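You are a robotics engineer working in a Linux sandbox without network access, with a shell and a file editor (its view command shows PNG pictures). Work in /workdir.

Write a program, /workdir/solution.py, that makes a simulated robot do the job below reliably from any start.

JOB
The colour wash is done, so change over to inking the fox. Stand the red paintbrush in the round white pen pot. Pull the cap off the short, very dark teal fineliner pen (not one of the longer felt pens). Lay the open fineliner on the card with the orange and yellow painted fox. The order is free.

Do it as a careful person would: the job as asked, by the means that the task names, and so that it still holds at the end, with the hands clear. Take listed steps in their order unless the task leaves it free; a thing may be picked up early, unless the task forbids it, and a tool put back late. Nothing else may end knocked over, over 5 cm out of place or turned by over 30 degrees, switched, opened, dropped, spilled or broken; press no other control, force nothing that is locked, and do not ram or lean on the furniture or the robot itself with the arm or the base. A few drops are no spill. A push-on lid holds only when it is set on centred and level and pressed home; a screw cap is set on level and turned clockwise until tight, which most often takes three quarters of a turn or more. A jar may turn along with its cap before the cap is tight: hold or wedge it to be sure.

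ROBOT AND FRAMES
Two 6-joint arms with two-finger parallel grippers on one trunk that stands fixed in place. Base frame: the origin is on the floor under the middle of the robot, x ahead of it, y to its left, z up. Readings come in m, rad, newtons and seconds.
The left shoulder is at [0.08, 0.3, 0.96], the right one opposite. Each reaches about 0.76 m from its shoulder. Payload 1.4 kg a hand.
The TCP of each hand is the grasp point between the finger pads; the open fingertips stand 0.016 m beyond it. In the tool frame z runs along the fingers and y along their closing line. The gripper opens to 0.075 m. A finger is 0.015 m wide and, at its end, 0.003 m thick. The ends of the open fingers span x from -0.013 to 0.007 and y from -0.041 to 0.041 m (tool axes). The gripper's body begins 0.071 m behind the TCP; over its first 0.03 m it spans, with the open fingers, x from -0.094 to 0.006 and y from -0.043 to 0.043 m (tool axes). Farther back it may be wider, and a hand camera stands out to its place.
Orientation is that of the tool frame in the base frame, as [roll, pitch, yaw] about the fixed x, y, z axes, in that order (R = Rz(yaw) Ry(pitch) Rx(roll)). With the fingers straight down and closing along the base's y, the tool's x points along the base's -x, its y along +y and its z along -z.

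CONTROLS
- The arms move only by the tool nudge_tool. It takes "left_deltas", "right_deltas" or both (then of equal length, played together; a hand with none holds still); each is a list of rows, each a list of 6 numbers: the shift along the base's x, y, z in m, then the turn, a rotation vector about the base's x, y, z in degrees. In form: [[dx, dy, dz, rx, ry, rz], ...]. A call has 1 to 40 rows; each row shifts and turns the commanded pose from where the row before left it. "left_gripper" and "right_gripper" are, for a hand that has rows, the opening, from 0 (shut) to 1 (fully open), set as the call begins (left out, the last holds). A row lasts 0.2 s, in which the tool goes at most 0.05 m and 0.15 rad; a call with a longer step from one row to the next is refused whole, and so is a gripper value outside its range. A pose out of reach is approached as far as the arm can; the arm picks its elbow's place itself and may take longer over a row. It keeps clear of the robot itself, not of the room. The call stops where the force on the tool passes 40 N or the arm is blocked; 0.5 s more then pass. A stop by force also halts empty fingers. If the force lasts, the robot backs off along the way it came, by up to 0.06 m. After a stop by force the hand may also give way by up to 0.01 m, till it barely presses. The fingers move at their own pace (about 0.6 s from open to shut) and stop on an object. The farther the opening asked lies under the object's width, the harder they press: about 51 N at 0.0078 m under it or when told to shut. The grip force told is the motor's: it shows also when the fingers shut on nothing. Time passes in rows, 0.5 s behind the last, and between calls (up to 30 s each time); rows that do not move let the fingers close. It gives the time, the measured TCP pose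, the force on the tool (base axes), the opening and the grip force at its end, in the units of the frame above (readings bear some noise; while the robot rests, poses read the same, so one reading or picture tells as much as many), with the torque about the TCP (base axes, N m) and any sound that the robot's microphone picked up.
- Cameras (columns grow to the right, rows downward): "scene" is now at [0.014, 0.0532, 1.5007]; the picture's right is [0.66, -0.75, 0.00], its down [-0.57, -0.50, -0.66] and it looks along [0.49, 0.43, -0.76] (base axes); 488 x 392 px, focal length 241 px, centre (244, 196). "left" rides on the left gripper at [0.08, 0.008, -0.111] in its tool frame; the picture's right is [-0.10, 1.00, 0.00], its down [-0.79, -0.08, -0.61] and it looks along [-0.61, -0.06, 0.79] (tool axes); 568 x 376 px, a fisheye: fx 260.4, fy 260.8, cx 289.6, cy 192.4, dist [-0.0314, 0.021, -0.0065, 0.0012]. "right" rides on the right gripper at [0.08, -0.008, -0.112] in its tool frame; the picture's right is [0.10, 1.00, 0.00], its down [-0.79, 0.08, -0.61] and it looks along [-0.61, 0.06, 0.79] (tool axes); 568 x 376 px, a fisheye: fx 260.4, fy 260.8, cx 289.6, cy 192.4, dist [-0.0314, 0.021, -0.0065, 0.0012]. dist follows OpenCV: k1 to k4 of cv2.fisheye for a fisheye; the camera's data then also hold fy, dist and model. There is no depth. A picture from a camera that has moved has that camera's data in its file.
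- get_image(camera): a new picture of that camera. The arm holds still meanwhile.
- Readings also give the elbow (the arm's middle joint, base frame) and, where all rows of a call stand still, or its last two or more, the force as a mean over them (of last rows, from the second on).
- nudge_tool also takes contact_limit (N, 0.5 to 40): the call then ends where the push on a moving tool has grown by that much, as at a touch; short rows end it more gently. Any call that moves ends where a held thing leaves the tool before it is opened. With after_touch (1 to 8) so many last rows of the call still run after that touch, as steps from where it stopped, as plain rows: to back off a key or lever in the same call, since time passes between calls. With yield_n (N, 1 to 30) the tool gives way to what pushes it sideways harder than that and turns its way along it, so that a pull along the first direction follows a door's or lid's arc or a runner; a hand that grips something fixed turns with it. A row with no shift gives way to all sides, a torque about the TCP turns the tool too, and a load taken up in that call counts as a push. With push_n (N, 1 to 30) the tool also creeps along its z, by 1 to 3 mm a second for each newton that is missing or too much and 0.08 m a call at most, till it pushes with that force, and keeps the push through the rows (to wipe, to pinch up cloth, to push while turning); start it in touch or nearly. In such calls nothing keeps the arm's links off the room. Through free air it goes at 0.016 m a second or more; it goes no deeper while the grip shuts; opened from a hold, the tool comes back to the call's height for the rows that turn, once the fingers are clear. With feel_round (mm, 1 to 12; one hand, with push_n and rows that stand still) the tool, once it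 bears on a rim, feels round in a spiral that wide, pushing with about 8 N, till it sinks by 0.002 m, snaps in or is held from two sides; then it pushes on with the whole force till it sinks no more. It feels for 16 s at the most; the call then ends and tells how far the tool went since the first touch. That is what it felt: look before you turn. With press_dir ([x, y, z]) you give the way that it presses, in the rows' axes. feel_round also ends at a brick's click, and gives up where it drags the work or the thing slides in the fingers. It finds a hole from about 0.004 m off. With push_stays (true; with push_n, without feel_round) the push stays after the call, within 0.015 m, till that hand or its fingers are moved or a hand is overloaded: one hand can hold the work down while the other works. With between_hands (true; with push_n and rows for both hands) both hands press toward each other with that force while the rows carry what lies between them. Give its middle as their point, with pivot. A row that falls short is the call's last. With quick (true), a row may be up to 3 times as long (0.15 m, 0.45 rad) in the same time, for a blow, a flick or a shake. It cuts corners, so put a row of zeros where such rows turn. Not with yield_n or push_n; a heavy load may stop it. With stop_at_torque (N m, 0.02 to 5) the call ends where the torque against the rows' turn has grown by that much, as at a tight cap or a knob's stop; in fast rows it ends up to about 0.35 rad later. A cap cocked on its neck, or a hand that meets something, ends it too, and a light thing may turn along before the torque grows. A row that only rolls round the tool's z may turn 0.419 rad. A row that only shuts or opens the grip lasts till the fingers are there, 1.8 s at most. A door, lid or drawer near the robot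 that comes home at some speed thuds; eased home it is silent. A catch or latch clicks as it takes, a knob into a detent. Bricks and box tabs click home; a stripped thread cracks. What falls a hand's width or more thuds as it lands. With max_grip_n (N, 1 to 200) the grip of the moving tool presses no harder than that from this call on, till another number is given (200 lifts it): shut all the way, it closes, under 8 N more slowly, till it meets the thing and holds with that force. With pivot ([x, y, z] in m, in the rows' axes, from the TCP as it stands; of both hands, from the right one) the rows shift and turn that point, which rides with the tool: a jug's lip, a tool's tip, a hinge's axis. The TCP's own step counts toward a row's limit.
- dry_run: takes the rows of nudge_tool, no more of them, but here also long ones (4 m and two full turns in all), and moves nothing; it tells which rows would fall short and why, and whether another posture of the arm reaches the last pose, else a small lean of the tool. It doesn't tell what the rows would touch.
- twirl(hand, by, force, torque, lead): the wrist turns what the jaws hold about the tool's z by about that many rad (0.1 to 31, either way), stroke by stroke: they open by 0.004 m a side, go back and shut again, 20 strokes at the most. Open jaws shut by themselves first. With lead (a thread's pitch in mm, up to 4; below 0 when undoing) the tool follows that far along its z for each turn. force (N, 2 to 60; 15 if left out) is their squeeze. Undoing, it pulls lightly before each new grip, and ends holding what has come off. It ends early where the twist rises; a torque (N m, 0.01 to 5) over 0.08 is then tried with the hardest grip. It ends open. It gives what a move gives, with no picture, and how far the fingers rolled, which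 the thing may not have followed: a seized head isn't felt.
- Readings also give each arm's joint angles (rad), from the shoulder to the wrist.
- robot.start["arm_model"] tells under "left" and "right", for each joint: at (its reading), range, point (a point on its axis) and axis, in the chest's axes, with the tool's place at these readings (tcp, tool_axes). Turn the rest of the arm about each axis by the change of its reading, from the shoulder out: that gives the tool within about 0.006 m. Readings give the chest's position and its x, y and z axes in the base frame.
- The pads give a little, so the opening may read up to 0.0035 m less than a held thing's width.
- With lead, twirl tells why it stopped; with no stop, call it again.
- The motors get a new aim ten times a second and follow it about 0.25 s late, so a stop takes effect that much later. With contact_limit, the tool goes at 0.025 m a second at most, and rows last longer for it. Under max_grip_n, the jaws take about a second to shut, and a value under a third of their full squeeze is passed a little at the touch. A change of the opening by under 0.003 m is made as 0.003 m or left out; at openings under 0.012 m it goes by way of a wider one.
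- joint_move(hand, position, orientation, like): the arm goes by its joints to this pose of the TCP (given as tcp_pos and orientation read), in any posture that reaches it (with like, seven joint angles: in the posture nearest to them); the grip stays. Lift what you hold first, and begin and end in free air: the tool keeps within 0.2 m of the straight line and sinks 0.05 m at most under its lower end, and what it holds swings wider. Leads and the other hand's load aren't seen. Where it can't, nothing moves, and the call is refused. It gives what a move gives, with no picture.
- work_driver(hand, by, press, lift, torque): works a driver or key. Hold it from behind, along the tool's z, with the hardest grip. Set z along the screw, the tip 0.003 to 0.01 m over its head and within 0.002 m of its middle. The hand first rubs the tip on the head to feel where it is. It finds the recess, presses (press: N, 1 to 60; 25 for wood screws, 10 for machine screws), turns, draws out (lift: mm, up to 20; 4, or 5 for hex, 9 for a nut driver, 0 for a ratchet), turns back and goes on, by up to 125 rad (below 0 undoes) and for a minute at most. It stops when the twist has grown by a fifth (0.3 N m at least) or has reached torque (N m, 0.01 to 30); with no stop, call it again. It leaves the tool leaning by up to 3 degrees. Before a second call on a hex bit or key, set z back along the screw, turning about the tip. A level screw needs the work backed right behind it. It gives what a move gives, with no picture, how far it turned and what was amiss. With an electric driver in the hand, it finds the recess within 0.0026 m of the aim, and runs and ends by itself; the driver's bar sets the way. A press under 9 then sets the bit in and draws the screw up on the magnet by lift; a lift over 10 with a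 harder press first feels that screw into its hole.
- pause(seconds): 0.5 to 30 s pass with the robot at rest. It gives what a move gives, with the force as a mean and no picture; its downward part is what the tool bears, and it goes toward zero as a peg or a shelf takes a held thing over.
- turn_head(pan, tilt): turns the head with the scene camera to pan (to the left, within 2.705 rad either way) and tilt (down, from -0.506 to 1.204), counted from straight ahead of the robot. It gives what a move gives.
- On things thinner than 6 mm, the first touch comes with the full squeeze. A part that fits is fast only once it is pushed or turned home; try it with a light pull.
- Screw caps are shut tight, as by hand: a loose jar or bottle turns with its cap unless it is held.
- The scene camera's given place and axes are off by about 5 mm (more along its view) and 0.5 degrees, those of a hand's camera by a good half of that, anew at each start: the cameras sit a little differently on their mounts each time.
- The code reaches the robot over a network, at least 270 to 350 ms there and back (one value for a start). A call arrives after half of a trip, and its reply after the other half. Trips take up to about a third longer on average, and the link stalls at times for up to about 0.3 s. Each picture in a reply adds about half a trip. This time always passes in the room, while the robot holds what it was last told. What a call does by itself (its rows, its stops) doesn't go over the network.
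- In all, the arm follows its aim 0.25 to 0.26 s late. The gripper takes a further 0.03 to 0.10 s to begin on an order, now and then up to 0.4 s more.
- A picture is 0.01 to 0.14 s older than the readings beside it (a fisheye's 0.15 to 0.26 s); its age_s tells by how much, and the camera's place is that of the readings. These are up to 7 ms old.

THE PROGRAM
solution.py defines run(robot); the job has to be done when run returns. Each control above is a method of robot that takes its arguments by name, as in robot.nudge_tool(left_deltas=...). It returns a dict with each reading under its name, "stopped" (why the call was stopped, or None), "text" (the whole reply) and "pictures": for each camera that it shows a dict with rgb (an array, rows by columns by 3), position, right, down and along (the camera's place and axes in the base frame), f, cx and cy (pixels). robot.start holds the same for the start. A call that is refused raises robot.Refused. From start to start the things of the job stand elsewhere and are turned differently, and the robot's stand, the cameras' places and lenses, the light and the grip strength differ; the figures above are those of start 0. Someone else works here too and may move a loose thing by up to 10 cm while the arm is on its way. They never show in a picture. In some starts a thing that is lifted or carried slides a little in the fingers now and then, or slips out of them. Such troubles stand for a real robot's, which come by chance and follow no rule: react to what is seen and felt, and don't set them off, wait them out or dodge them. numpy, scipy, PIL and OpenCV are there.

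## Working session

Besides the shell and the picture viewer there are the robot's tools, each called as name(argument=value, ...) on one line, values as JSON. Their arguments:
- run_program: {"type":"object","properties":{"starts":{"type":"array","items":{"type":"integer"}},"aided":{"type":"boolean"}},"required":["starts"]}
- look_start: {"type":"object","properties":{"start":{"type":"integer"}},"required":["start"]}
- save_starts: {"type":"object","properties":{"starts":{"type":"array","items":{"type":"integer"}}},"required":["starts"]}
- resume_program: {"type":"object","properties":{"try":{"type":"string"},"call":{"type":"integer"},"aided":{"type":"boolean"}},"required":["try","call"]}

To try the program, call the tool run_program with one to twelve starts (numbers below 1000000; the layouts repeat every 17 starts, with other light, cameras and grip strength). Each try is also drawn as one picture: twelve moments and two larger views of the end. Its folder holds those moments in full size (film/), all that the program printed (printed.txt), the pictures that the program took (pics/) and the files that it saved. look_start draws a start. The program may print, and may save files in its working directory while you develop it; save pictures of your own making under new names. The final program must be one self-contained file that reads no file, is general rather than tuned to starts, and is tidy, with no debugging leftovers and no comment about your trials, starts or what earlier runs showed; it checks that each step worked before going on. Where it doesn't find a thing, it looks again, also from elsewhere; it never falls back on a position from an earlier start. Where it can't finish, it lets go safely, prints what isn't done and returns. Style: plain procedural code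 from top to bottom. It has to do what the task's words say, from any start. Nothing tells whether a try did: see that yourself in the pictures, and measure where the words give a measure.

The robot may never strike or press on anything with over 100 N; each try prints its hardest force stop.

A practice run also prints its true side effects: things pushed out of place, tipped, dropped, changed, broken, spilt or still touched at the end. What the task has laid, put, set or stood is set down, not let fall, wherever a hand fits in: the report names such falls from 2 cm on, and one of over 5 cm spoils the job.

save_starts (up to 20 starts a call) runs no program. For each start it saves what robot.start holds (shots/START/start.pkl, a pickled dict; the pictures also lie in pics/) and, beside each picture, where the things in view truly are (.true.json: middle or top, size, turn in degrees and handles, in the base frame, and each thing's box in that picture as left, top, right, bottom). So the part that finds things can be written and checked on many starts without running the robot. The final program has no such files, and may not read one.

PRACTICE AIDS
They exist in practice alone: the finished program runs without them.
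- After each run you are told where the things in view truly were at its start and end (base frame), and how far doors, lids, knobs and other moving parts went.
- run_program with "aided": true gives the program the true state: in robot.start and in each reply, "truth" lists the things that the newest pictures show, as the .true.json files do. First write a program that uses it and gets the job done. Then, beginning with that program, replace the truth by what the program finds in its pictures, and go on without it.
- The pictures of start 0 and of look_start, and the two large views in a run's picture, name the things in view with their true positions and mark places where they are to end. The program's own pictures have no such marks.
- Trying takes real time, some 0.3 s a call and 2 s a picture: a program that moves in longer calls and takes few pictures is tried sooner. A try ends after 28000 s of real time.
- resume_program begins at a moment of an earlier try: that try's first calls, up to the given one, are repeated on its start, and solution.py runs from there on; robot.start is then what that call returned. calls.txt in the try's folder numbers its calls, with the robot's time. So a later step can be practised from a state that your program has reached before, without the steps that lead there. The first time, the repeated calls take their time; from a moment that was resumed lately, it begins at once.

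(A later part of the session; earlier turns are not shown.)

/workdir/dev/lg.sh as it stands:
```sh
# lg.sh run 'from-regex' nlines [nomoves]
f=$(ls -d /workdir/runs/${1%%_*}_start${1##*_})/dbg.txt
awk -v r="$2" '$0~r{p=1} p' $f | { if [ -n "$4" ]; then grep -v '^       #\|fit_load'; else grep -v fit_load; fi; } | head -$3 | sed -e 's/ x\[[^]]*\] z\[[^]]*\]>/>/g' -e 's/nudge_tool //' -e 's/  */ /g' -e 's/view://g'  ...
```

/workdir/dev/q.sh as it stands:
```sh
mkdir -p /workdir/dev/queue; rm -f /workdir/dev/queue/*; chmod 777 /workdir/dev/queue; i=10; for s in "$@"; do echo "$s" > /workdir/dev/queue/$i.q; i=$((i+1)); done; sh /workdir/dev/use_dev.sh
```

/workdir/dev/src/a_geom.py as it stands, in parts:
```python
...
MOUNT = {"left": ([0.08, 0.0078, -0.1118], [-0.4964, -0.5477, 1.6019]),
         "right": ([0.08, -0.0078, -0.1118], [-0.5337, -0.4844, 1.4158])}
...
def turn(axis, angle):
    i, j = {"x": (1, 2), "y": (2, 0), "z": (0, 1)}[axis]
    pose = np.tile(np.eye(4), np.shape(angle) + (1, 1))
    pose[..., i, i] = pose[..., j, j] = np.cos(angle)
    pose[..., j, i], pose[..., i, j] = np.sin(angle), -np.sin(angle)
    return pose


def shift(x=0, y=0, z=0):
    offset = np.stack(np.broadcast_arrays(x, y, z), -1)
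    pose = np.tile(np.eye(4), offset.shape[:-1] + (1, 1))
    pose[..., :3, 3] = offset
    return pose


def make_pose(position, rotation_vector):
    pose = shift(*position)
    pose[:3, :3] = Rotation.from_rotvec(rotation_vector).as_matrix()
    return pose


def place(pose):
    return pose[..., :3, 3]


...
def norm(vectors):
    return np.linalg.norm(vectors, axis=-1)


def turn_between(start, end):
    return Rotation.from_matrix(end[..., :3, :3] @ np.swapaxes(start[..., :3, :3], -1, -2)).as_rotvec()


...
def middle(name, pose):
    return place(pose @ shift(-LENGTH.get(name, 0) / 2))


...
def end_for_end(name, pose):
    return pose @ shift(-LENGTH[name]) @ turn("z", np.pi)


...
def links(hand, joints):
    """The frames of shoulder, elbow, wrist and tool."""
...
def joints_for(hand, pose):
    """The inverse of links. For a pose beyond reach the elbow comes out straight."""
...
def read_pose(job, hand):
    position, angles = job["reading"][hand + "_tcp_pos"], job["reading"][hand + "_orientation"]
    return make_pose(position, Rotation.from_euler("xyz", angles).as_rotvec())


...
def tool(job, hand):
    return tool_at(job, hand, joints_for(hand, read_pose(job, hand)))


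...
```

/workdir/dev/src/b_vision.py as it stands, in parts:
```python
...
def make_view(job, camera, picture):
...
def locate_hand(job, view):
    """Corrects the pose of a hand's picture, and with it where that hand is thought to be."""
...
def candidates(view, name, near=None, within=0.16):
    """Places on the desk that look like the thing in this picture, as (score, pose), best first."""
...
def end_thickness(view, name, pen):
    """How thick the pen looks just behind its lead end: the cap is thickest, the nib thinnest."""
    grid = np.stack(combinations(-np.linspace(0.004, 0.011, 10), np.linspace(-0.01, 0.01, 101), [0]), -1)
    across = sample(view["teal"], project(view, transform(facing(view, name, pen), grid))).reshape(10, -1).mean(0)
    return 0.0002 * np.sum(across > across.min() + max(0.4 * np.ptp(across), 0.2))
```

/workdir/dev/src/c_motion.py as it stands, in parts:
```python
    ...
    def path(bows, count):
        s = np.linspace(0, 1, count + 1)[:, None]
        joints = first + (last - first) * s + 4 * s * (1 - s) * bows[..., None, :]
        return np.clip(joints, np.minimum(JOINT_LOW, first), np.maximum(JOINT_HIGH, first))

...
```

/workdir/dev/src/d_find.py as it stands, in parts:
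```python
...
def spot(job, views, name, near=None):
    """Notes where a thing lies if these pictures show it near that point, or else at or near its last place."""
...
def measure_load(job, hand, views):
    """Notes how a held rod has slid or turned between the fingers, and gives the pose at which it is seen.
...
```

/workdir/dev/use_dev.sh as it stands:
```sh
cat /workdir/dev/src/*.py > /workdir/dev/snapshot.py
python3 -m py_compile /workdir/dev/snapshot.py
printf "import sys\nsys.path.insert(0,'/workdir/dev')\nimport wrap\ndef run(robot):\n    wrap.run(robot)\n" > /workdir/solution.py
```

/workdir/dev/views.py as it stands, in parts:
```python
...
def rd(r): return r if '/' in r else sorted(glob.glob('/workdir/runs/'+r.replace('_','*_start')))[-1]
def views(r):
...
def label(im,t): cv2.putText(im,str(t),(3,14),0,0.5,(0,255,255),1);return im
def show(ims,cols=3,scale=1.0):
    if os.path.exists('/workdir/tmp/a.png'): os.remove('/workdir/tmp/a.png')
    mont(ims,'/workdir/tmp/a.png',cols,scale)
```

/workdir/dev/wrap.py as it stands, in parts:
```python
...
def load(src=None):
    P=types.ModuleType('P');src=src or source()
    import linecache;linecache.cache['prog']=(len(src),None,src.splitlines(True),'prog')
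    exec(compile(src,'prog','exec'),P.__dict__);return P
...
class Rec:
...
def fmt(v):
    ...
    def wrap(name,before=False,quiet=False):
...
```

View /workdir/runs/013_start250001/film.png

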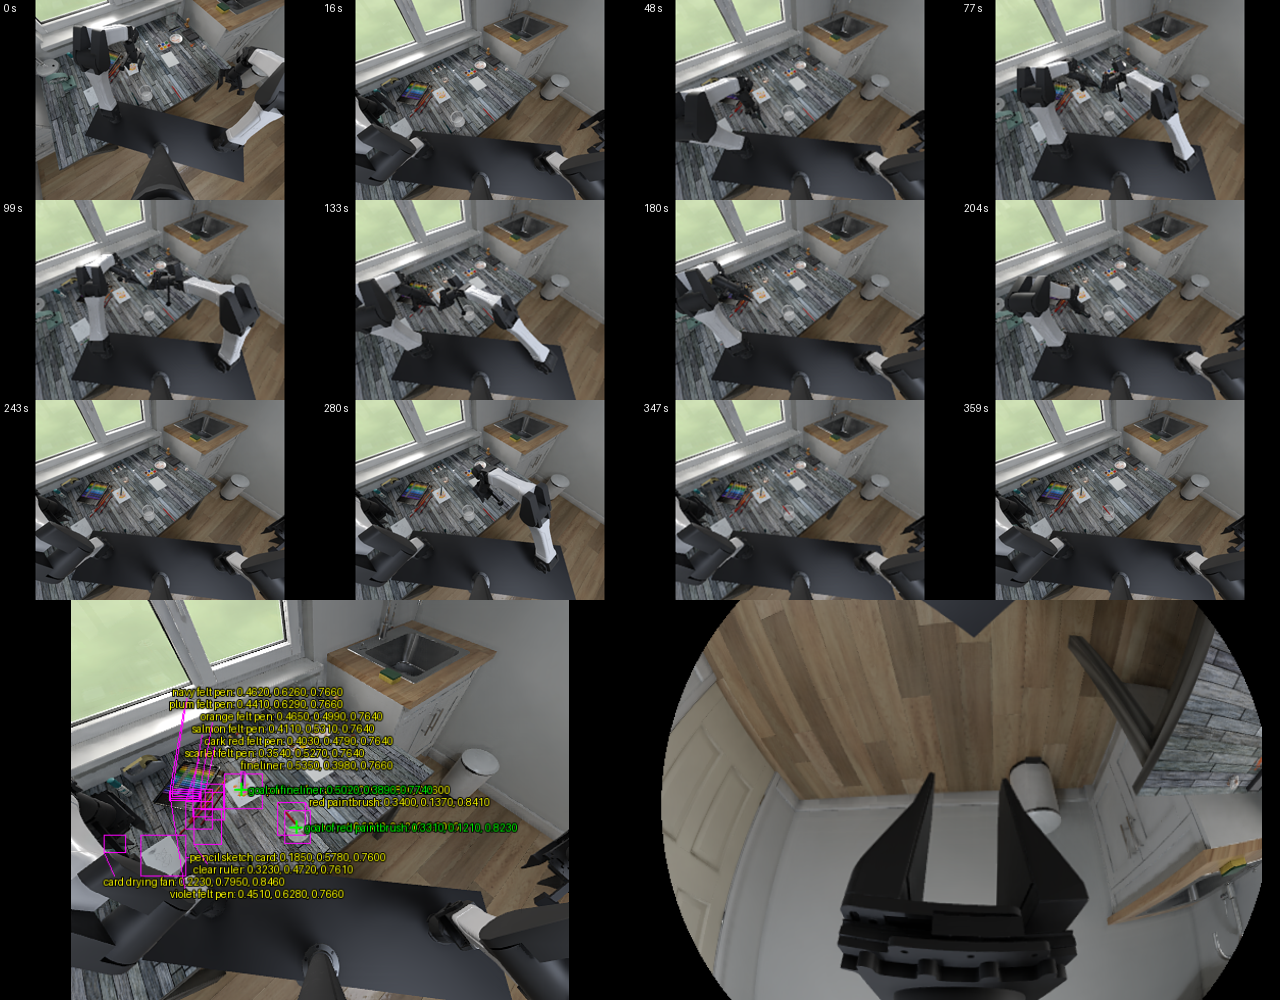

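```bash
cd /workdir/dev; cat > pics.py <<'EOF'
import sys
from views import *
d=rd(sys.argv[1]);ims=[]
for n in sys.argv[2:]:
    for f in sorted(glob.glob(f'{d}/pics/{int(n):03d}_*.png')):
        im=cv2.imread(f);im=(255*(im/255.)**0.7).astype(np.uint8);ims.append(label(im,os.path.basename(f)))
show(ims,3,0.9)
EOF
python3 pics.py 013_250001 14 18 19 21 24 33 35 39 52
```

```text
(no output)
```

View /workdir/tmp/a.png

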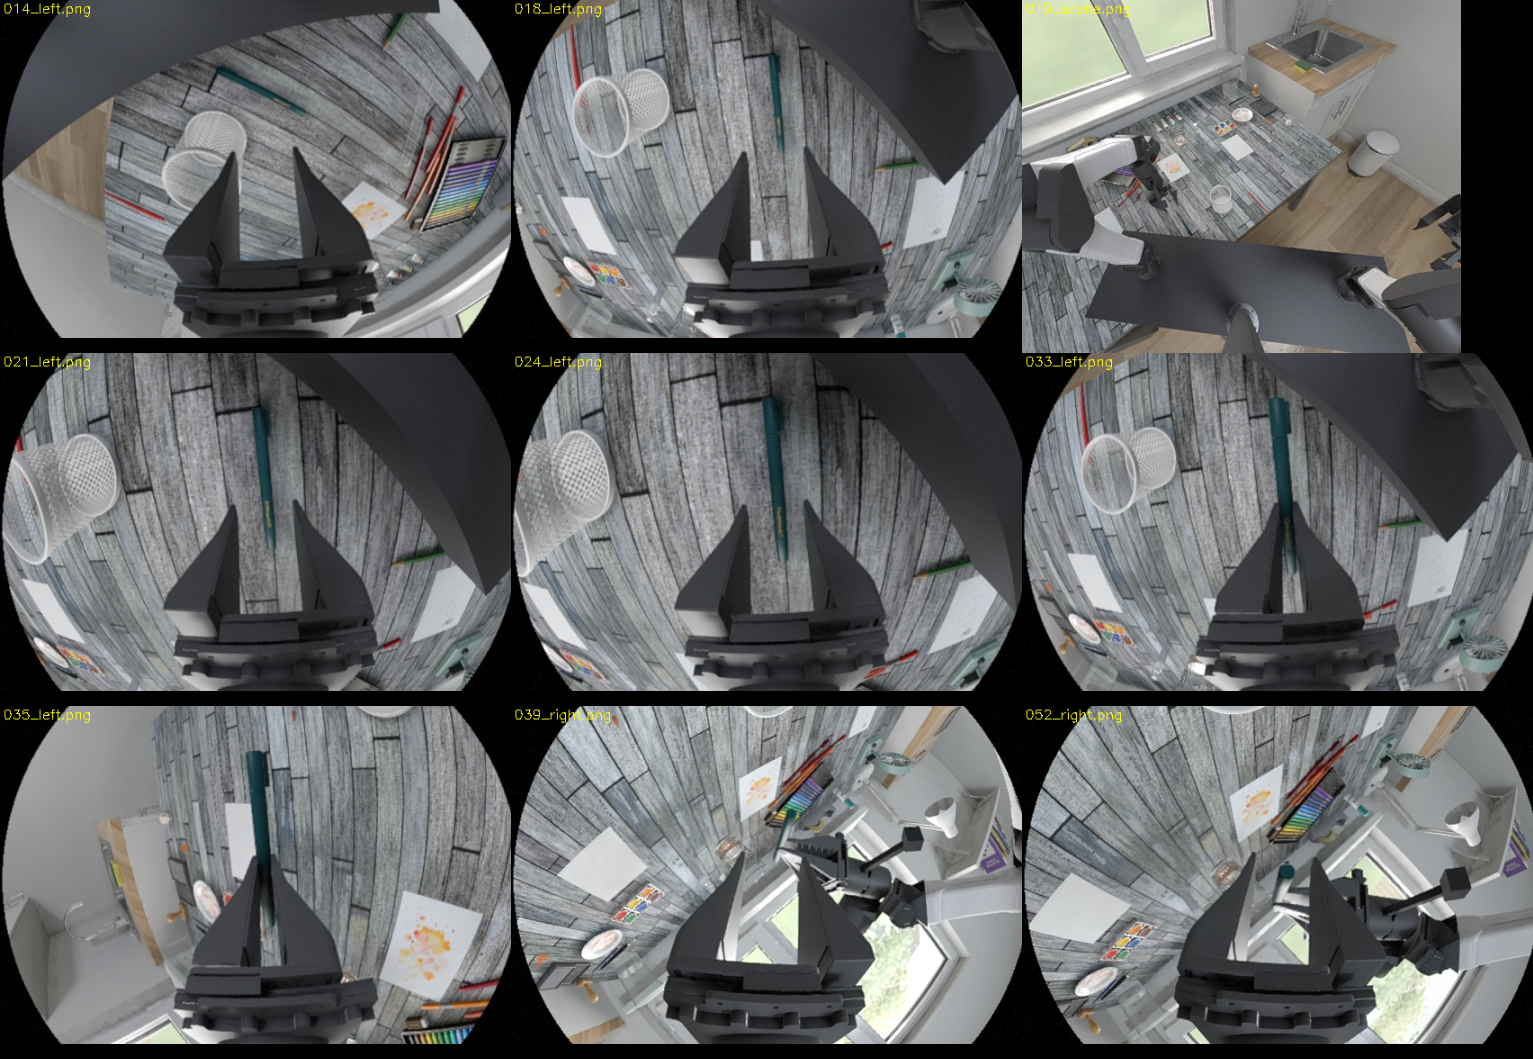

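```bash
cd /workdir/dev; sh q.sh; python3 pics.py 013_250001 42 51 69 82 87 88 103 112 131
```

```text
(no output)
```

View /workdir/tmp/a.png

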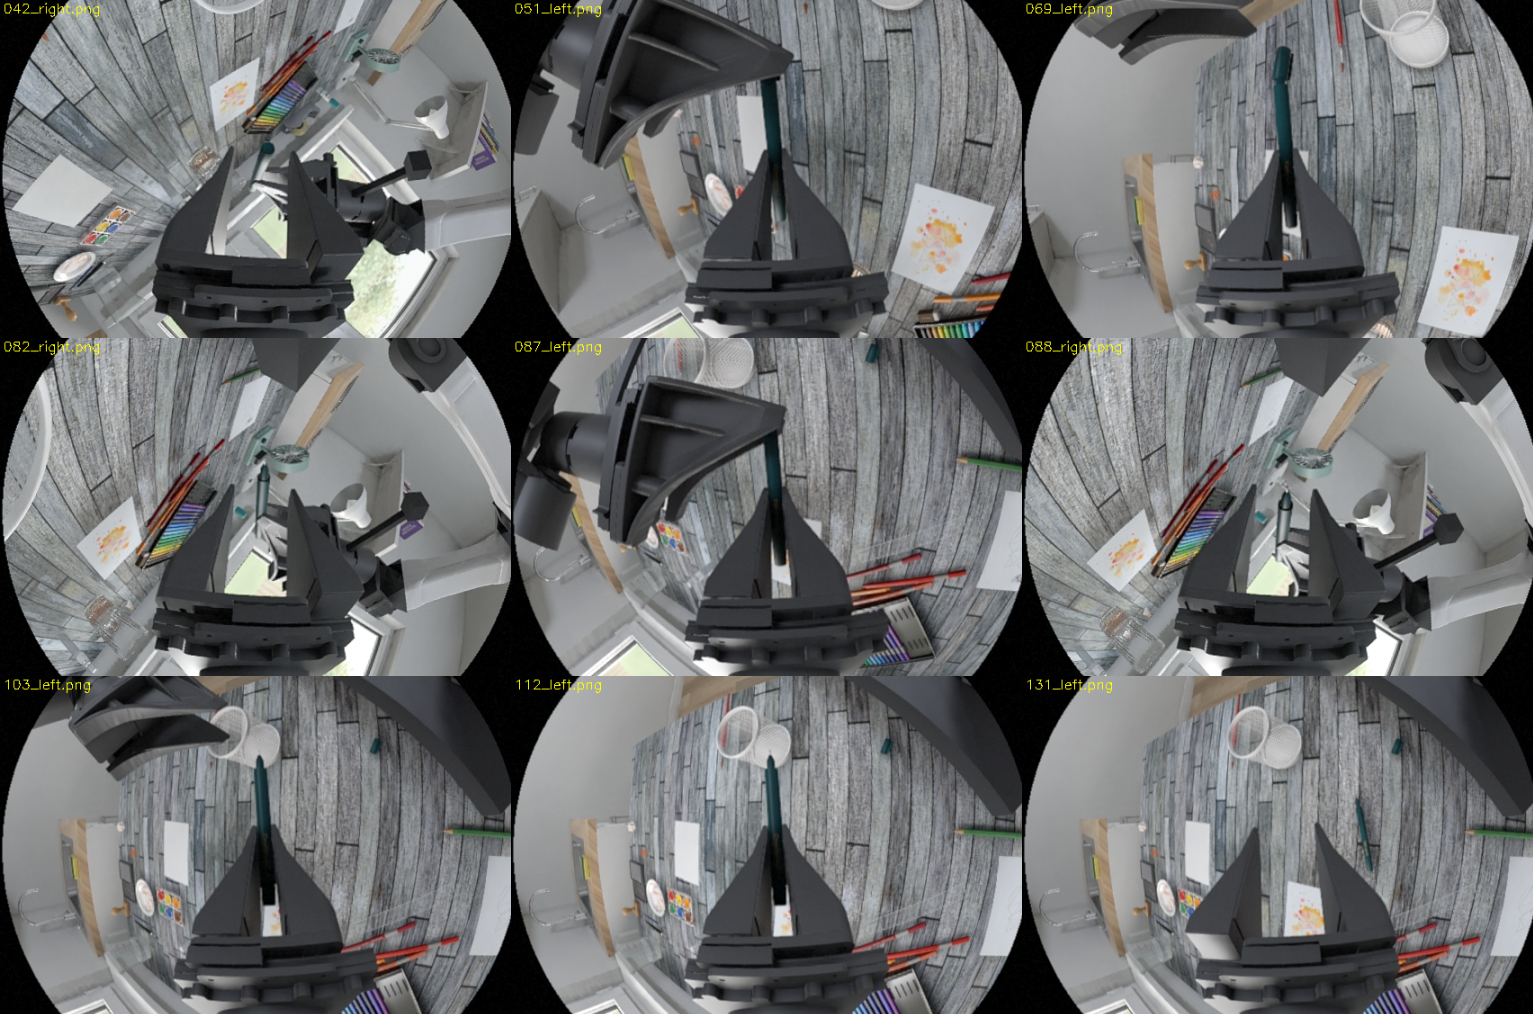

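run_program(starts=[250001], aided=true)

```text
start 250001: the program ran to its end; ended at 271 s after 130 calls; force stops 0; side effects: none; picture: runs/014_start250001/film.png
truly, at the start (base frame, m): red paintbrush middle [0.373, -0.009, 0.764], turned -45.0 degrees; pen pot middle [0.277, 0.185, 0.809], turned 165.0 degrees; fineliner middle [0.236, 0.264, 0.765], turned -45.0 degrees; painted fox card middle [0.502, 0.389, 0.76], turned -47.0 degrees; dark red felt pen middle [0.403, 0.479, 0.764], turned -101.0 degrees; clear ruler middle [0.323, 0.472, 0.761], turned -15.0 degrees; dark red pen cap middle [0.334, 0.493, 0.764], turned -101.0 degrees; orange felt pen middle [0.465, 0.499, 0.764], turned 73.0 degrees; fineliner cap middle [0.2, 0.23, 0.765], turned -45.0 degrees; orange pen cap middle [0.532, 0.479, 0.764], turned 73.0 degrees; scarlet felt pen middle [0.354, 0.527, 0.764], turned -112.0 degrees; salmon felt pen middle [0.411, 0.531, 0.764], turned -100.0 degrees; salmon pen cap middle [0.342, 0.544, 0.764], turned -100.0 degrees; water glass middle [0.657, 0.39, 0.817], turned -45.0 degrees; eraser middle [0.569, 0.507, 0.765], turned -7.0 degrees; scarlet pen cap middle [0.289, 0.554, 0.764], turned -112.0 degrees
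truly, at the end (base frame, m): red paintbrush middle [0.283, 0.204, 0.84], turned 41.0 degrees; pen pot middle [0.277, 0.185, 0.809], turned 165.0 degrees; fineliner middle [0.501, 0.398, 0.765], turned 171.0 degrees; painted fox card middle [0.503, 0.391, 0.76], turned -47.0 degrees; pencil middle [0.148, 0.474, 0.764], turned -42.0 degrees; pencil sketch card middle [0.185, 0.578, 0.76], turned -41.0 degrees; scarlet pen cap middle [0.289, 0.554, 0.764], turned -112.0 degrees; clear ruler middle [0.323, 0.472, 0.761], turned -15.0 degrees; dark red pen cap middle [0.334, 0.493, 0.764], turned -101.0 degrees; salmon pen cap middle [0.342, 0.544, 0.764], turned -100.0 degrees; scarlet felt pen middle [0.354, 0.527, 0.764], turned -112.0 degrees; dark red felt pen middle [0.403, 0.479, 0.764], turned -101.0 degrees; salmon felt pen middle [0.411, 0.531, 0.764], turned -100.0 degrees; orange felt pen middle [0.465, 0.499, 0.764], turned 73.0 degrees; plum felt pen middle [0.441, 0.629, 0.766], turned 173.0 degrees; violet felt pen middle [0.451, 0.628, 0.766], turned 173.0 degrees
truly, parts that move: fan rotor turns from 0 (shut) to 360 (open) degrees: 0 at the start, 0 to 0 on the way, 0 at the end; fan switch slides from 0 (shut) to 12 (open) mm: 0 at the start, 0 to 0 on the way, 0 at the end; spray button slides from 0 (shut) to 5 (open) mm: -0 at the start, -0 to -0 on the way, -0 at the end
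Done: pulling the cap off the fineliner.
Done: laying the open fineliner on the fox card.
Done: standing the paintbrush in the pen pot.
```

```bash
cd /workdir/dev; sh lg.sh 014_250001 'PULL_CAP' 45 | cut -c1-200; python3 - <<'EOF'
import json,numpy as np,wrap
P=wrap.load()
for n in ['035_left','038_left','039_right','041_left','042_right','051_left','052_right','069_left']:
    j=json.load(open(f'/workdir/runs/013_start250001/pics/{n}.json'));h=n[4:]
    T=np.eye(4);T[:3,:3]=np.column_stack([j['right'],j['down'],j['along']]);T[:3,3]=j['position']
    T=T@np.linalg.inv(P.make_pose(*P.MOUNT[h]));print(n,wrap.fmt(T),np.round(P.joints_for(h,T),2))
EOF
```

```text
 PULL_CAP left
 look left -> #28 sure off[ 6.6 2.7 -1.7] at <[0.2514 0.2726 0.9052]> 
 measure_load left (left) -> <[0.1995 0.2199 0.8945]> mid [0.2403 0.2615 0.8937] true [0.231, 0.263, 0.894] tilt 89 yaw -45.0 
 end_thickness left pen -> 0.012 
 plan_pull left -> (2.337, <[0.36 0.12 0.923]>, <[-0.0054 -0.0044 -0. ]>) 
 #29 t54 l n14 d[ 170 -111 21] p[0.4114 0.1655 0.9283] F[ 4. 1. -0.] w8.6 
 look left -> #30 sure off[ 4.5 3.4 -2.9] at <[0.4202 0.169 0.9298]> 
 measure_load left (left) -> <[0.3614 0.1243 0.9216]> mid [0.4113 0.1542 0.9214] true [0.404, 0.154, 0.922] tilt 90 yaw -59.0 
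 #31 t62 r n33 d[193 534 -41] p[0.3632 0.0609 0.9837] F[-4. -3. -1.] w35.9 g36 
 look left -> #32 sure off[ 4.3 3.2 -2.6] at <[0.4199 0.1688 0.9298]> 
 look right -> #33 sure off[20.6 -2.1 -3.7] at <[0.3779 0.0522 0.9735]> 
 measure_load left (left, right) -> <[0.3609 0.1245 0.9216]> mid [0.4109 0.1544 0.9214] true [0.403, 0.154, 0.922] tilt 90 yaw -59.0 
 #34 t67 r n9 d[ -9 51 -31] p[0.353 0.1125 0.955 ] F[-3. -2. 0.] w35.9 
 look left -> #35 sure off[ 4. 2.6 -2.4] at <[0.4196 0.1683 0.9296]> 
 look right -> #36 sure off[22.2 -1.6 -3.7] at <[0.3697 0.102 0.9435]> 
 measure_load left (left, right) -> <[0.3616 0.1243 0.9208]> mid [0.4111 0.155 0.9216] true [0.403, 0.154, 0.922] tilt 90 yaw -59.0 
 #37 t71 r n5 d[ -2 22 -20] p[0.3511 0.1327 0.9328] F[-4. -5. -0.] w35.9 
 #38 t72 r n2 d[0 3 3] p[0.3524 0.1371 0.936 ] F[0. 1. 1.] w35.9 
 #39 t73 r n2 d[-2 -2 0] p[0.3517 0.137 0.9358] F[-0. -1. 0.] w35.9 
 look left -> #40 sure off[ 4. 2.4 -2.3] at <[0.4195 0.1682 0.9298]> 
 look right -> #41 sure off[22.6 -0.9 -3.6] at <[0.3691 0.1261 0.9234]> 
 measure_load left (left, right) -> <[0.3647 0.1315 0.9185]> mid [0.4142 0.1622 0.9193] true [0.403, 0.154, 0.922] tilt 90 yaw -59.0 
 #42 t76 r n2 d[ 2 5 -2] p[0.3523 0.1414 0.9358] F[-1. -2. -0.] w35.9 
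 #43 t78 r n2 d[ 1 1 -2] p[0.3534 0.1426 0.9338] F[-5. -4. -1.] w35.9 
 #44 t80 r n4 d[0 0 0] p[0.3539 0.143 0.9329] F[-4. -5. -1.] w8.7 g0 
 #45 t82 l n5 d[13 8 0] p[0.4124 0.167 0.9295] F[-7. -2. -3.] w8.6 r n5 d[-13 -8 0] p[0.3531 0.1438 0.9358] F[8. 6. 1.] w8.7 ('TEXT', ['heard: pop'])
 #46 t83 l n5 d[13 8 0] p[0.4149 0.1641 0.9334] F[-10. -6. -1.] w8.6 r n5 d[-13 -8 0] p[0.3535 0.1405 0.9422] F[10. 8. 0.] w8.9 
 #47 t85 l n5 d[13 8 0] p[0.4179 0.1627 0.9377] F[-14. -9. -0.] w8.7 r n5 d[-13 -8 0] p[0.3542 0.137 0.9472] F[13. 11. -0.] w9.1 
 #48 t87 l n5 d[13 8 0] p[0.4191 0.1614 0.9419] F[-16. -12. 0.] w8.7 r n5 d[-13 -8 0] p[0.3538 0.1332 0.9524] F[14. 13. -1.] w9.1 
 #49 t89 l n5 d[13 8 0] p[0.4222 0.1603 0.9472] F[-18. -14. -0.] w8.7 r n5 d[-13 -8 0] p[0.3548 0.1302 0.9593] F[17. 15. -2.] w9.3 
 #50 t91 l n5 d[13 8 0] p[0.4235 0.159 0.9532] F[-22. -15. 2.] w8.7 r n5 d[-13 -8 0] p[0.3536 0.127 0.9685] F[19. 17. -2.] w9.7 
 #51 t93 l n5 d[13 8 0] p[0.4953 0.2206 0.9358] F[-6. -2. 0.] w8.6 r n5 d[-13 -8 0] p[0.2691 0.0912 0.9298] F[-0. -0. -0.] w8.7 
 look left -> #52 sure off[ 4.6 1.2 -1.1] at <[0.5045 0.2234 0.938 ]> 
 measure_load left (left) -> <[0.4578 0.1847 0.9295]> mid [0.5073 0.2155 0.9298] true [0.49, 0.207, 0.927] tilt 99 yaw -59.0 
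 end_thickness left pen -> 0.006 
 PUT_ON_DESK right
 plan_on_desk right (cap, <[0.0065 0. 0.0023]>) -> (1.214, <[ 0.5392 -0.0639 0.7647]>) q[ 0.48 1.48 0.23 1.38 -0.01 0.17] 
 #53 t97 r n13 d[ 262 -143 -15] p[ 0.5251 -0.0509 0.9176] F[-7. -3. -0.] w8.6 
 look right -> #54 sure off[20.4 3.2 -2.2] at <[ 0.5351 -0.0563 0.91 ]> 
 look scene -> #55 
 spot (right, scene) pot -> True [0.2873 0.1851] h0 scores [0.0, 0.86] true [0.277, 0.185] yaw 165.0 
 #56 t101 r n6 d[ 9 -6 -88] p[ 0.5342 -0.0542 0.8382] F[0. 1. 2.] w8.6 
 #57 t102 r n2 d[ 1 -2 -8] p[ 0.5343 -0.0565 0.8274] F[-0. -1. 1.] w8.6 
 look right -> #58 sure off[22.1 2.6 -2.5] at <[ 0.5449 -0.0626 0.8206]> 
 #59 t105 r n5 d[ -1 0 -31] p[ 0.5349 -0.0569 0.7972] F[0. 1. 1.] w8.6 
035_left <[0.4745 0.2149 0.9289] x[-0.81 -0.56  0.18] z[ 0.28 -0.64 -0.72]> [ 0.11  0.5   1.63  0.73 -0.73 -0.67]
038_left <[0.4751 0.2151 0.9293] x[-0.81 -0.56  0.18] z[ 0.28 -0.64 -0.72]> [ 0.11  0.5   1.63  0.73 -0.73 -0.67]
039_right <[0.4319 0.0921 0.9783] x[-0.87 -0.24 -0.42] z[ 0.04  0.83 -0.56]> [0.58 0.66 1.24 0.52 0.73 0.38]
041_left <[0.4756 0.2154 0.9294] x[-0.81 -0.56  0.18] z[ 0.28 -0.64 -0.72]> [ 0.11  0.51  1.63  0.73 -0.73 -0.67]
042_right <[0.4207 0.1521 0.9486] x[-0.88 -0.24 -0.41] z[ 0.02  0.84 -0.54]> [0.68 0.79 1.17 0.39 0.7  0.5 ]
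051_left <[0.476  0.2155 0.9296] x[-0.81 -0.56  0.18] z[ 0.28 -0.64 -0.72]> [ 0.11  0.51  1.62  0.73 -0.73 -0.67]
052_right <[0.4231 0.1748 0.9399] x[-0.89 -0.23 -0.4 ] z[ 0.03  0.84 -0.55]> [0.72 0.87 1.06 0.4  0.66 0.55]
069_left <[0.4828 0.1959 0.9539] x[-0.81 -0.35  0.46] z[-0.  -0.8 -0.6]> [ 0.1   0.85  1.06  1.35 -0.92 -0.46]
```

```bash
cd /workdir/dev; cat > t17.py <<'EOF'
import sys,re,glob,pickle,numpy as np,wrap
from scipy.spatial.transform import Rotation as R
P=wrap.load()
for d in sorted(glob.glob('/workdir/runs/'+sys.argv[1]+'_start*')):
    try: L=pickle.load(open(d+'/log.pkl','rb'))
    except Exception: continue
    o=[];prev=False
    for i,(n,kw,r) in enumerate(L):
        both=n=='nudge_tool' and 'left_deltas' in kw and 'right_deltas' in kw
        if both:
            T={h:P.read_pose({'reading':r},h) for h in P.SIDE}
            if not prev:
                T0={h:P.read_pose({'reading':L[i-1][2]},h) for h in P.SIDE};o.append('|');r0=L[i-1][2]
            rel=np.degrees(P.turn_between(T0['left'],T['left'])-P.turn_between(T0['right'],T['right']))
            ax=np.sum(kw['left_deltas'],0)[:3];ax/=np.linalg.norm(ax)+1e-9
            F=(np.array(r['right_contact_force'])-r['left_contact_force'])@ax/2
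            ap=(P.place(T['left']-T['right'])-P.place(T0['left']-T0['right']))@ax
            o.append(f"{F:.0f}N,{np.linalg.norm(rel):.0f}d,{ap*1000:.0f}mm{'P' if 'pop' in r['text'] else ''}{'S' if r['stopped'] else ''}")
        prev=both
    print(d.split('/')[-1],*o)
EOF
python3 t17.py '01[0124]'; python3 t17.py '00[789]'
```

```text
010_start1 | 6N,3d,4mm 10N,6d,7mm 15N,10d,10mm 3N,1d,111mmP
010_start11 | 6N,2d,3mm 10N,5d,5mm 3N,2d,78mmP
010_start14 | 9N,4d,3mm 7N,3d,42mmP 5N,1d,82mm
010_start15 | 7N,4d,4mm 11N,9d,12mmP 3N,2d,85mm
010_start16 | 9N,5d,3mm 5N,2d,45mmP
010_start57 | 0N,2d,18mmS | 7N,2d,4mm 11N,5d,6mm 5N,2d,77mmP
010_start58 | 10N,4d,2mm 6N,2d,47mmP
010_start59 | 7N,2d,3mm 11N,5d,5mm 3N,2d,77mmP
010_start60 | 8N,5d,3mm 11N,9d,6mm 4N,2d,78mmP
010_start61 | 9N,3d,3mm 13N,7d,5mm 3N,3d,76mmP
010_start62 | 7N,2d,3mm 11N,5d,6mm 15N,8d,8mm 3N,1d,113mmP
010_start63 | 7N,3d,2mm 10N,7d,4mm 3N,2d,85mmP
011_start15 | 9N,3d,3mm 12N,7d,4mm 5N,1d,80mmP
011_start63 | 9N,3d,3mm 12N,5d,5mm 4N,1d,81mmP
011_start64 | 8N,3d,4mm 12N,6d,6mm 4N,3d,73mmP
011_start65 | 7N,3d,3mm 11N,6d,6mm 13N,10d,8mm 4N,2d,106mmP
011_start66 | 8N,4d,3mm 11N,8d,6mm 3N,3d,76mmP
011_start67 | 9N,4d,3mm 12N,8d,5mm 18N,14d,7mm 18N,21d,10mmP 4N,2d,138mm
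011_start68 | 11N,4d,3mm 8N,1d,49mmP
011_start69 | 6N,2d,3mm 11N,6d,5mmP 3N,1d,76mm
012_start70 | 7N,1d,16mmP 5N,1d,56mm
012_start71 | 7N,4d,3mm 11N,9d,6mm 14N,14d,10mm 18N,18d,13mm 22N,24d,15mm 25N,30d,18mm 29N,36d,21mm 31N,44d,30mmP 5N,1d,261mm
012_start72 | 11N,4d,1mm 13N,10d,4mmP 17N,16d,7mm 22N,23d,9mm 4N,1d,143mm
012_start73 | 7N,2d,3mm 10N,5d,6mm 14N,9d,8mm 3N,1d,107mmP
012_start74 | 7N,2d,2mm 11N,5d,5mmP 15N,9d,7mm 17N,13d,10mm 4N,2d,142mm
012_start75 | 9N,3d,2mm 9N,9d,5mm 4N,0d,81mmP
014_start250001 | 8N,3d,3mmP 12N,8d,5mm 17N,13d,8mm 19N,19d,10mm 22N,25d,13mm 26N,33d,16mm 3N,2d,201mm
007_start10
008_start0 | 12N,8d,5mm 5N,2d,112mmP
008_start10 | 10N,6d,5mm 5N,1d,109mmP
008_start9 | 5N,1d,49mmP
009_start1 | 8N,3d,3mm 10N,6d,6mm 14N,11d,8mm 2N,2d,111mmP
009_start12 | 8N,3d,2mm 12N,6d,4mm 5N,1d,80mmP
009_start13 | 10N,3d,3mm 3N,2d,50mmP
009_start14 | 8N,4d,3mm 10N,10d,5mm 4N,2d,81mmP
009_start16 | 8N,5d,3mm 13N,9d,5mm 4N,2d,79mmP
009_start2 | 7N,2d,3mm 12N,5d,5mm 3N,2d,76mmP
009_start3 | 7N,3d,4mm 10N,7d,7mm 13N,11d,11mm 4N,2d,105mmP
009_start4 | 7N,4d,4mm 13N,9d,6mm 4N,3d,76mmP
009_start5 | 6N,2d,3mm 10N,6d,6mm 13N,10d,8mm 16N,15d,11mm 3N,1d,141mmP
009_start6 | 7N,3d,3mm 11N,6d,5mm 3N,1d,81mmP
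009_start7 | 9N,3d,2mm 13N,7d,4mm 6N,1d,77mmP
009_start8 | 7N,3d,3mm 11N,6d,5mm 3N,1d,77mmP
```

```bash
cd /workdir/dev; cat > t18.py <<'EOF'
import sys,re,glob,pickle,numpy as np,wrap
from scipy.spatial.transform import Rotation as R
P=wrap.load();X=[];Y=[]
def jac(h,q):
    T=P.links(h,q)[3];T2=P.links(h,q+1e-5*np.eye(6))[3]
    return np.c_[P.place(T2-T),P.turn_between(np.array([T]*6),T2)]/1e-5
for d in sorted(glob.glob('/workdir/runs/01[0124]_start*')):
    try: L=pickle.load(open(d+'/log.pkl','rb'))
    except Exception: continue
    prev=False
    for i,(n,kw,r) in enumerate(L):
        both=n=='nudge_tool' and 'left_deltas' in kw and 'right_deltas' in kw
        if both and not r['stopped']:
            if not prev: C={h:P.read_pose({'reading':L[i-1][2]},h) for h in P.SIDE};last={}
            for h in P.SIDE:
                C[h]=P.shift(*np.sum(kw[h+'_deltas'],0)[:3])@C[h]
                q=P.joints_for(h,P.read_pose({'reading':r},h));e=P.joints_for(h,C[h])-q
                tau=-jac(h,q)@np.r_[r[h+'_contact_force'],r[h+'_torque']]
                if h in last: X.append(e-last[h][0]);Y.append(tau-last[h][1])
                last[h]=e,tau
        prev=both
X=np.array(X);Y=np.array(Y)
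k=(X*Y).sum(0)/(X*X).sum(0);print(k,(Y-k*X).std(0),Y.std(0),len(X))
EOF
python3 t18.py
```

```text
[76.5005 56.2374 76.1012 10.0906 11.3271 11.234 ] [0.4026 0.5025 0.6299 0.3348 0.1569 0.0925] [2.0855 0.6868 1.2745 0.7647 0.6354 0.1632] 140
```

```bash
cd /workdir/dev; python3 pics.py 013_250001 134 139 150 153 165 167
```

```text
(no output)
```

View /workdir/tmp/a.png

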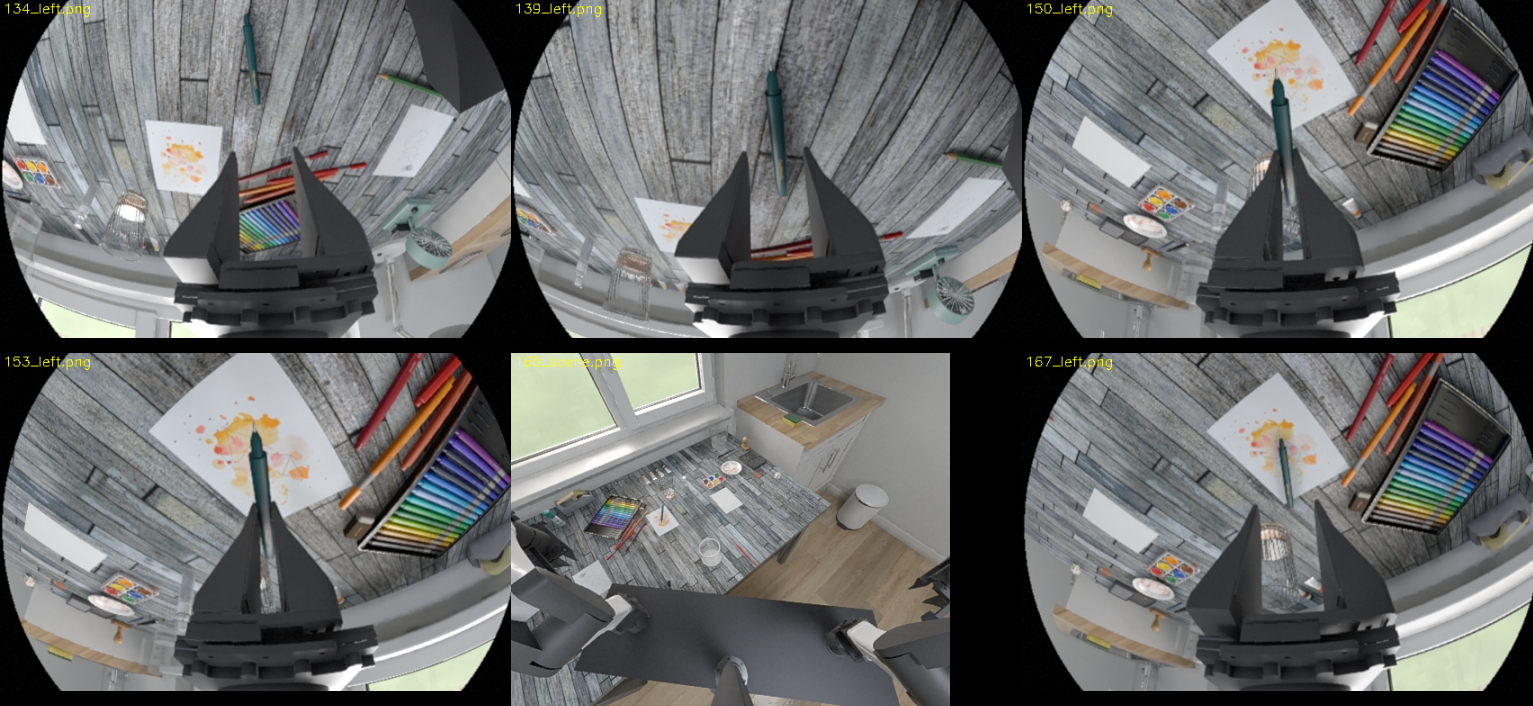

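```bash
cd /workdir/dev; cat > frompics.py <<'EOF'
import json
from views import *
def picture(d,n):
    j=json.load(open(f'{d}/pics/{n}.json'));j['rgb']=cv2.imread(f'{d}/pics/{n}.png')[...,::-1].copy();return j
def set_reading(P,job,pic,h,w):
    from scipy.spatial.transform import Rotation as R
    T=np.eye(4);T[:3,:3]=R.from_matrix(np.column_stack([pic['right'],pic['down'],pic['along']])).as_matrix();T[:3,3]=pic['position']
    T=T@np.linalg.inv(P.make_pose(*P.MOUNT[h]))
    job['reading']=dict(job['reading'],**{h+'_tcp_pos':T[:3,3],h+'_orientation':R.from_matrix(T[:3,:3]).as_euler('xyz'),h+'_grip_width':w})
def view(P,job,d,n,w=0.036):
    pic=picture(d,n);h=n[4:]
    if h!='scene': set_reading(P,job,pic,h,w)
    v=P.make_view(job,h,pic)
    if h!='scene': P.locate_hand(job,v)
    return v
EOF
cat > t19.py <<'EOF'
from frompics import *
P=wrap.load();V=views('014_250001');job=V[min(V)+2]['job'];d=rd('013_250001')
v=view(P,job,d,'131_left');print(v['sure'])
for name in('pen','open pen'):
    c=P.candidates(v,name);s,p=c[0];print(name,s,wrap.fmt(p),[P.end_thickness(v,name,x) for x in(p,P.end_for_end(name,p))])
s,p=P.candidates(v,'pen')[0]
if p[0,0]>0:p=P.end_for_end('pen',p)
job['things']['open pen']=p
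for n in('137_left','139_left'):
    v=view(P,job,d,n);print(P.spot(job,[v],'open pen'),v['sure'],wrap.fmt(job['things']['open pen']),wrap.fmt(P.tool(job,'left')))
T=P.tool(job,'left');T[2,3]=0.775
grip=np.linalg.inv(T)@job['things']['open pen'];slant=np.arctan(-grip[2,0]/grip[0,0]);g=P.shift(grip[0,3],0,grip[2,3])@P.turn('y',slant);print(wrap.fmt(g))
job['held']['left']='open pen',g
for n in('150_left','153_left'):
    v=view(P,job,d,n,0.0086);print(v['sure'],P.spot(job,[v],'card'),wrap.fmt(job['things']['card']))
    r=P.measure_load(job,'left',[v]);print(wrap.fmt(job['held']['left'][1]),P.middle('open pen',r))
EOF
python3 t19.py; sed -n 122,145p ../runs/013_start250001/calls.txt | tr '\n' ';'
```

```text
True
pen 0.7556811571121216 <[0.373  0.3836 0.7647] x[0.51 0.86 0.  ] z[ 0. -0. -1.]> [np.float64(0.0), np.float64(0.007)]
open pen 0.9506939649581909 <[0.3129 0.2798 0.7647] x[-0.49 -0.87  0.  ] z[-0.  0. -1.]> [np.float64(0.0066), np.float64(0.0088)]
True True <[0.3135 0.2808 0.7647] x[-0.49 -0.87  0.  ] z[-0.  0. -1.]> <[0.3451 0.3353 0.8204] x[-0.49 -0.84 -0.22] z[ 0.12  0.18 -0.98]>
True True <[0.3133 0.2813 0.7647] x[-0.49 -0.87  0.  ] z[-0.  0. -1.]> <[0.3406 0.3246 0.787 ] x[-0.47 -0.86 -0.21] z[ 0.1   0.18 -0.98]>
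<[ 0.0522  0.     -0.0006] x[ 0.98  0.   -0.21] z[0.21 0.   0.98]>
True True <[0.5104 0.3901 0.76  ] x[0.72 0.69 0.  ] z[0. 0. 1.]>
<[ 0.0531  0.     -0.0002] x[ 0.98  0.   -0.2 ] z[0.2  0.   0.98]> [0.5091 0.3846 0.899 ]
True True <[0.5096 0.3885 0.76  ] x[0.73 0.69 0.  ] z[0. 0. 1.]>
<[0.0536 0.     0.0025] x[ 0.99  0.   -0.15] z[0.15 0.   0.99]> [0.516  0.391  0.8167]
122 209.0 s nudge_tool;123 211.7 s nudge_tool;124 212.1 s get_image;125 216.6 s nudge_tool;126 217.0 s get_image;127 217.9 s get_image;128 220.3 s nudge_tool;129 220.7 s get_image;130 223.6 s nudge_tool;131 224.8 s nudge_tool;132 226.4 s nudge_tool;133 227.9 s nudge_tool;134 229.2 s nudge_tool;135 231.2 s nudge_tool;136 233.1 s nudge_tool;137 235.1 s nudge_tool;138 237.8 s nudge_tool;139 242.7 s nudge_tool;140 243.0 s get_image;141 247.8 s nudge_tool;142 248.2 s get_image;143 253.1 s nudge_tool;144 253.5 s get_image;145 254.3 s get_image;
```

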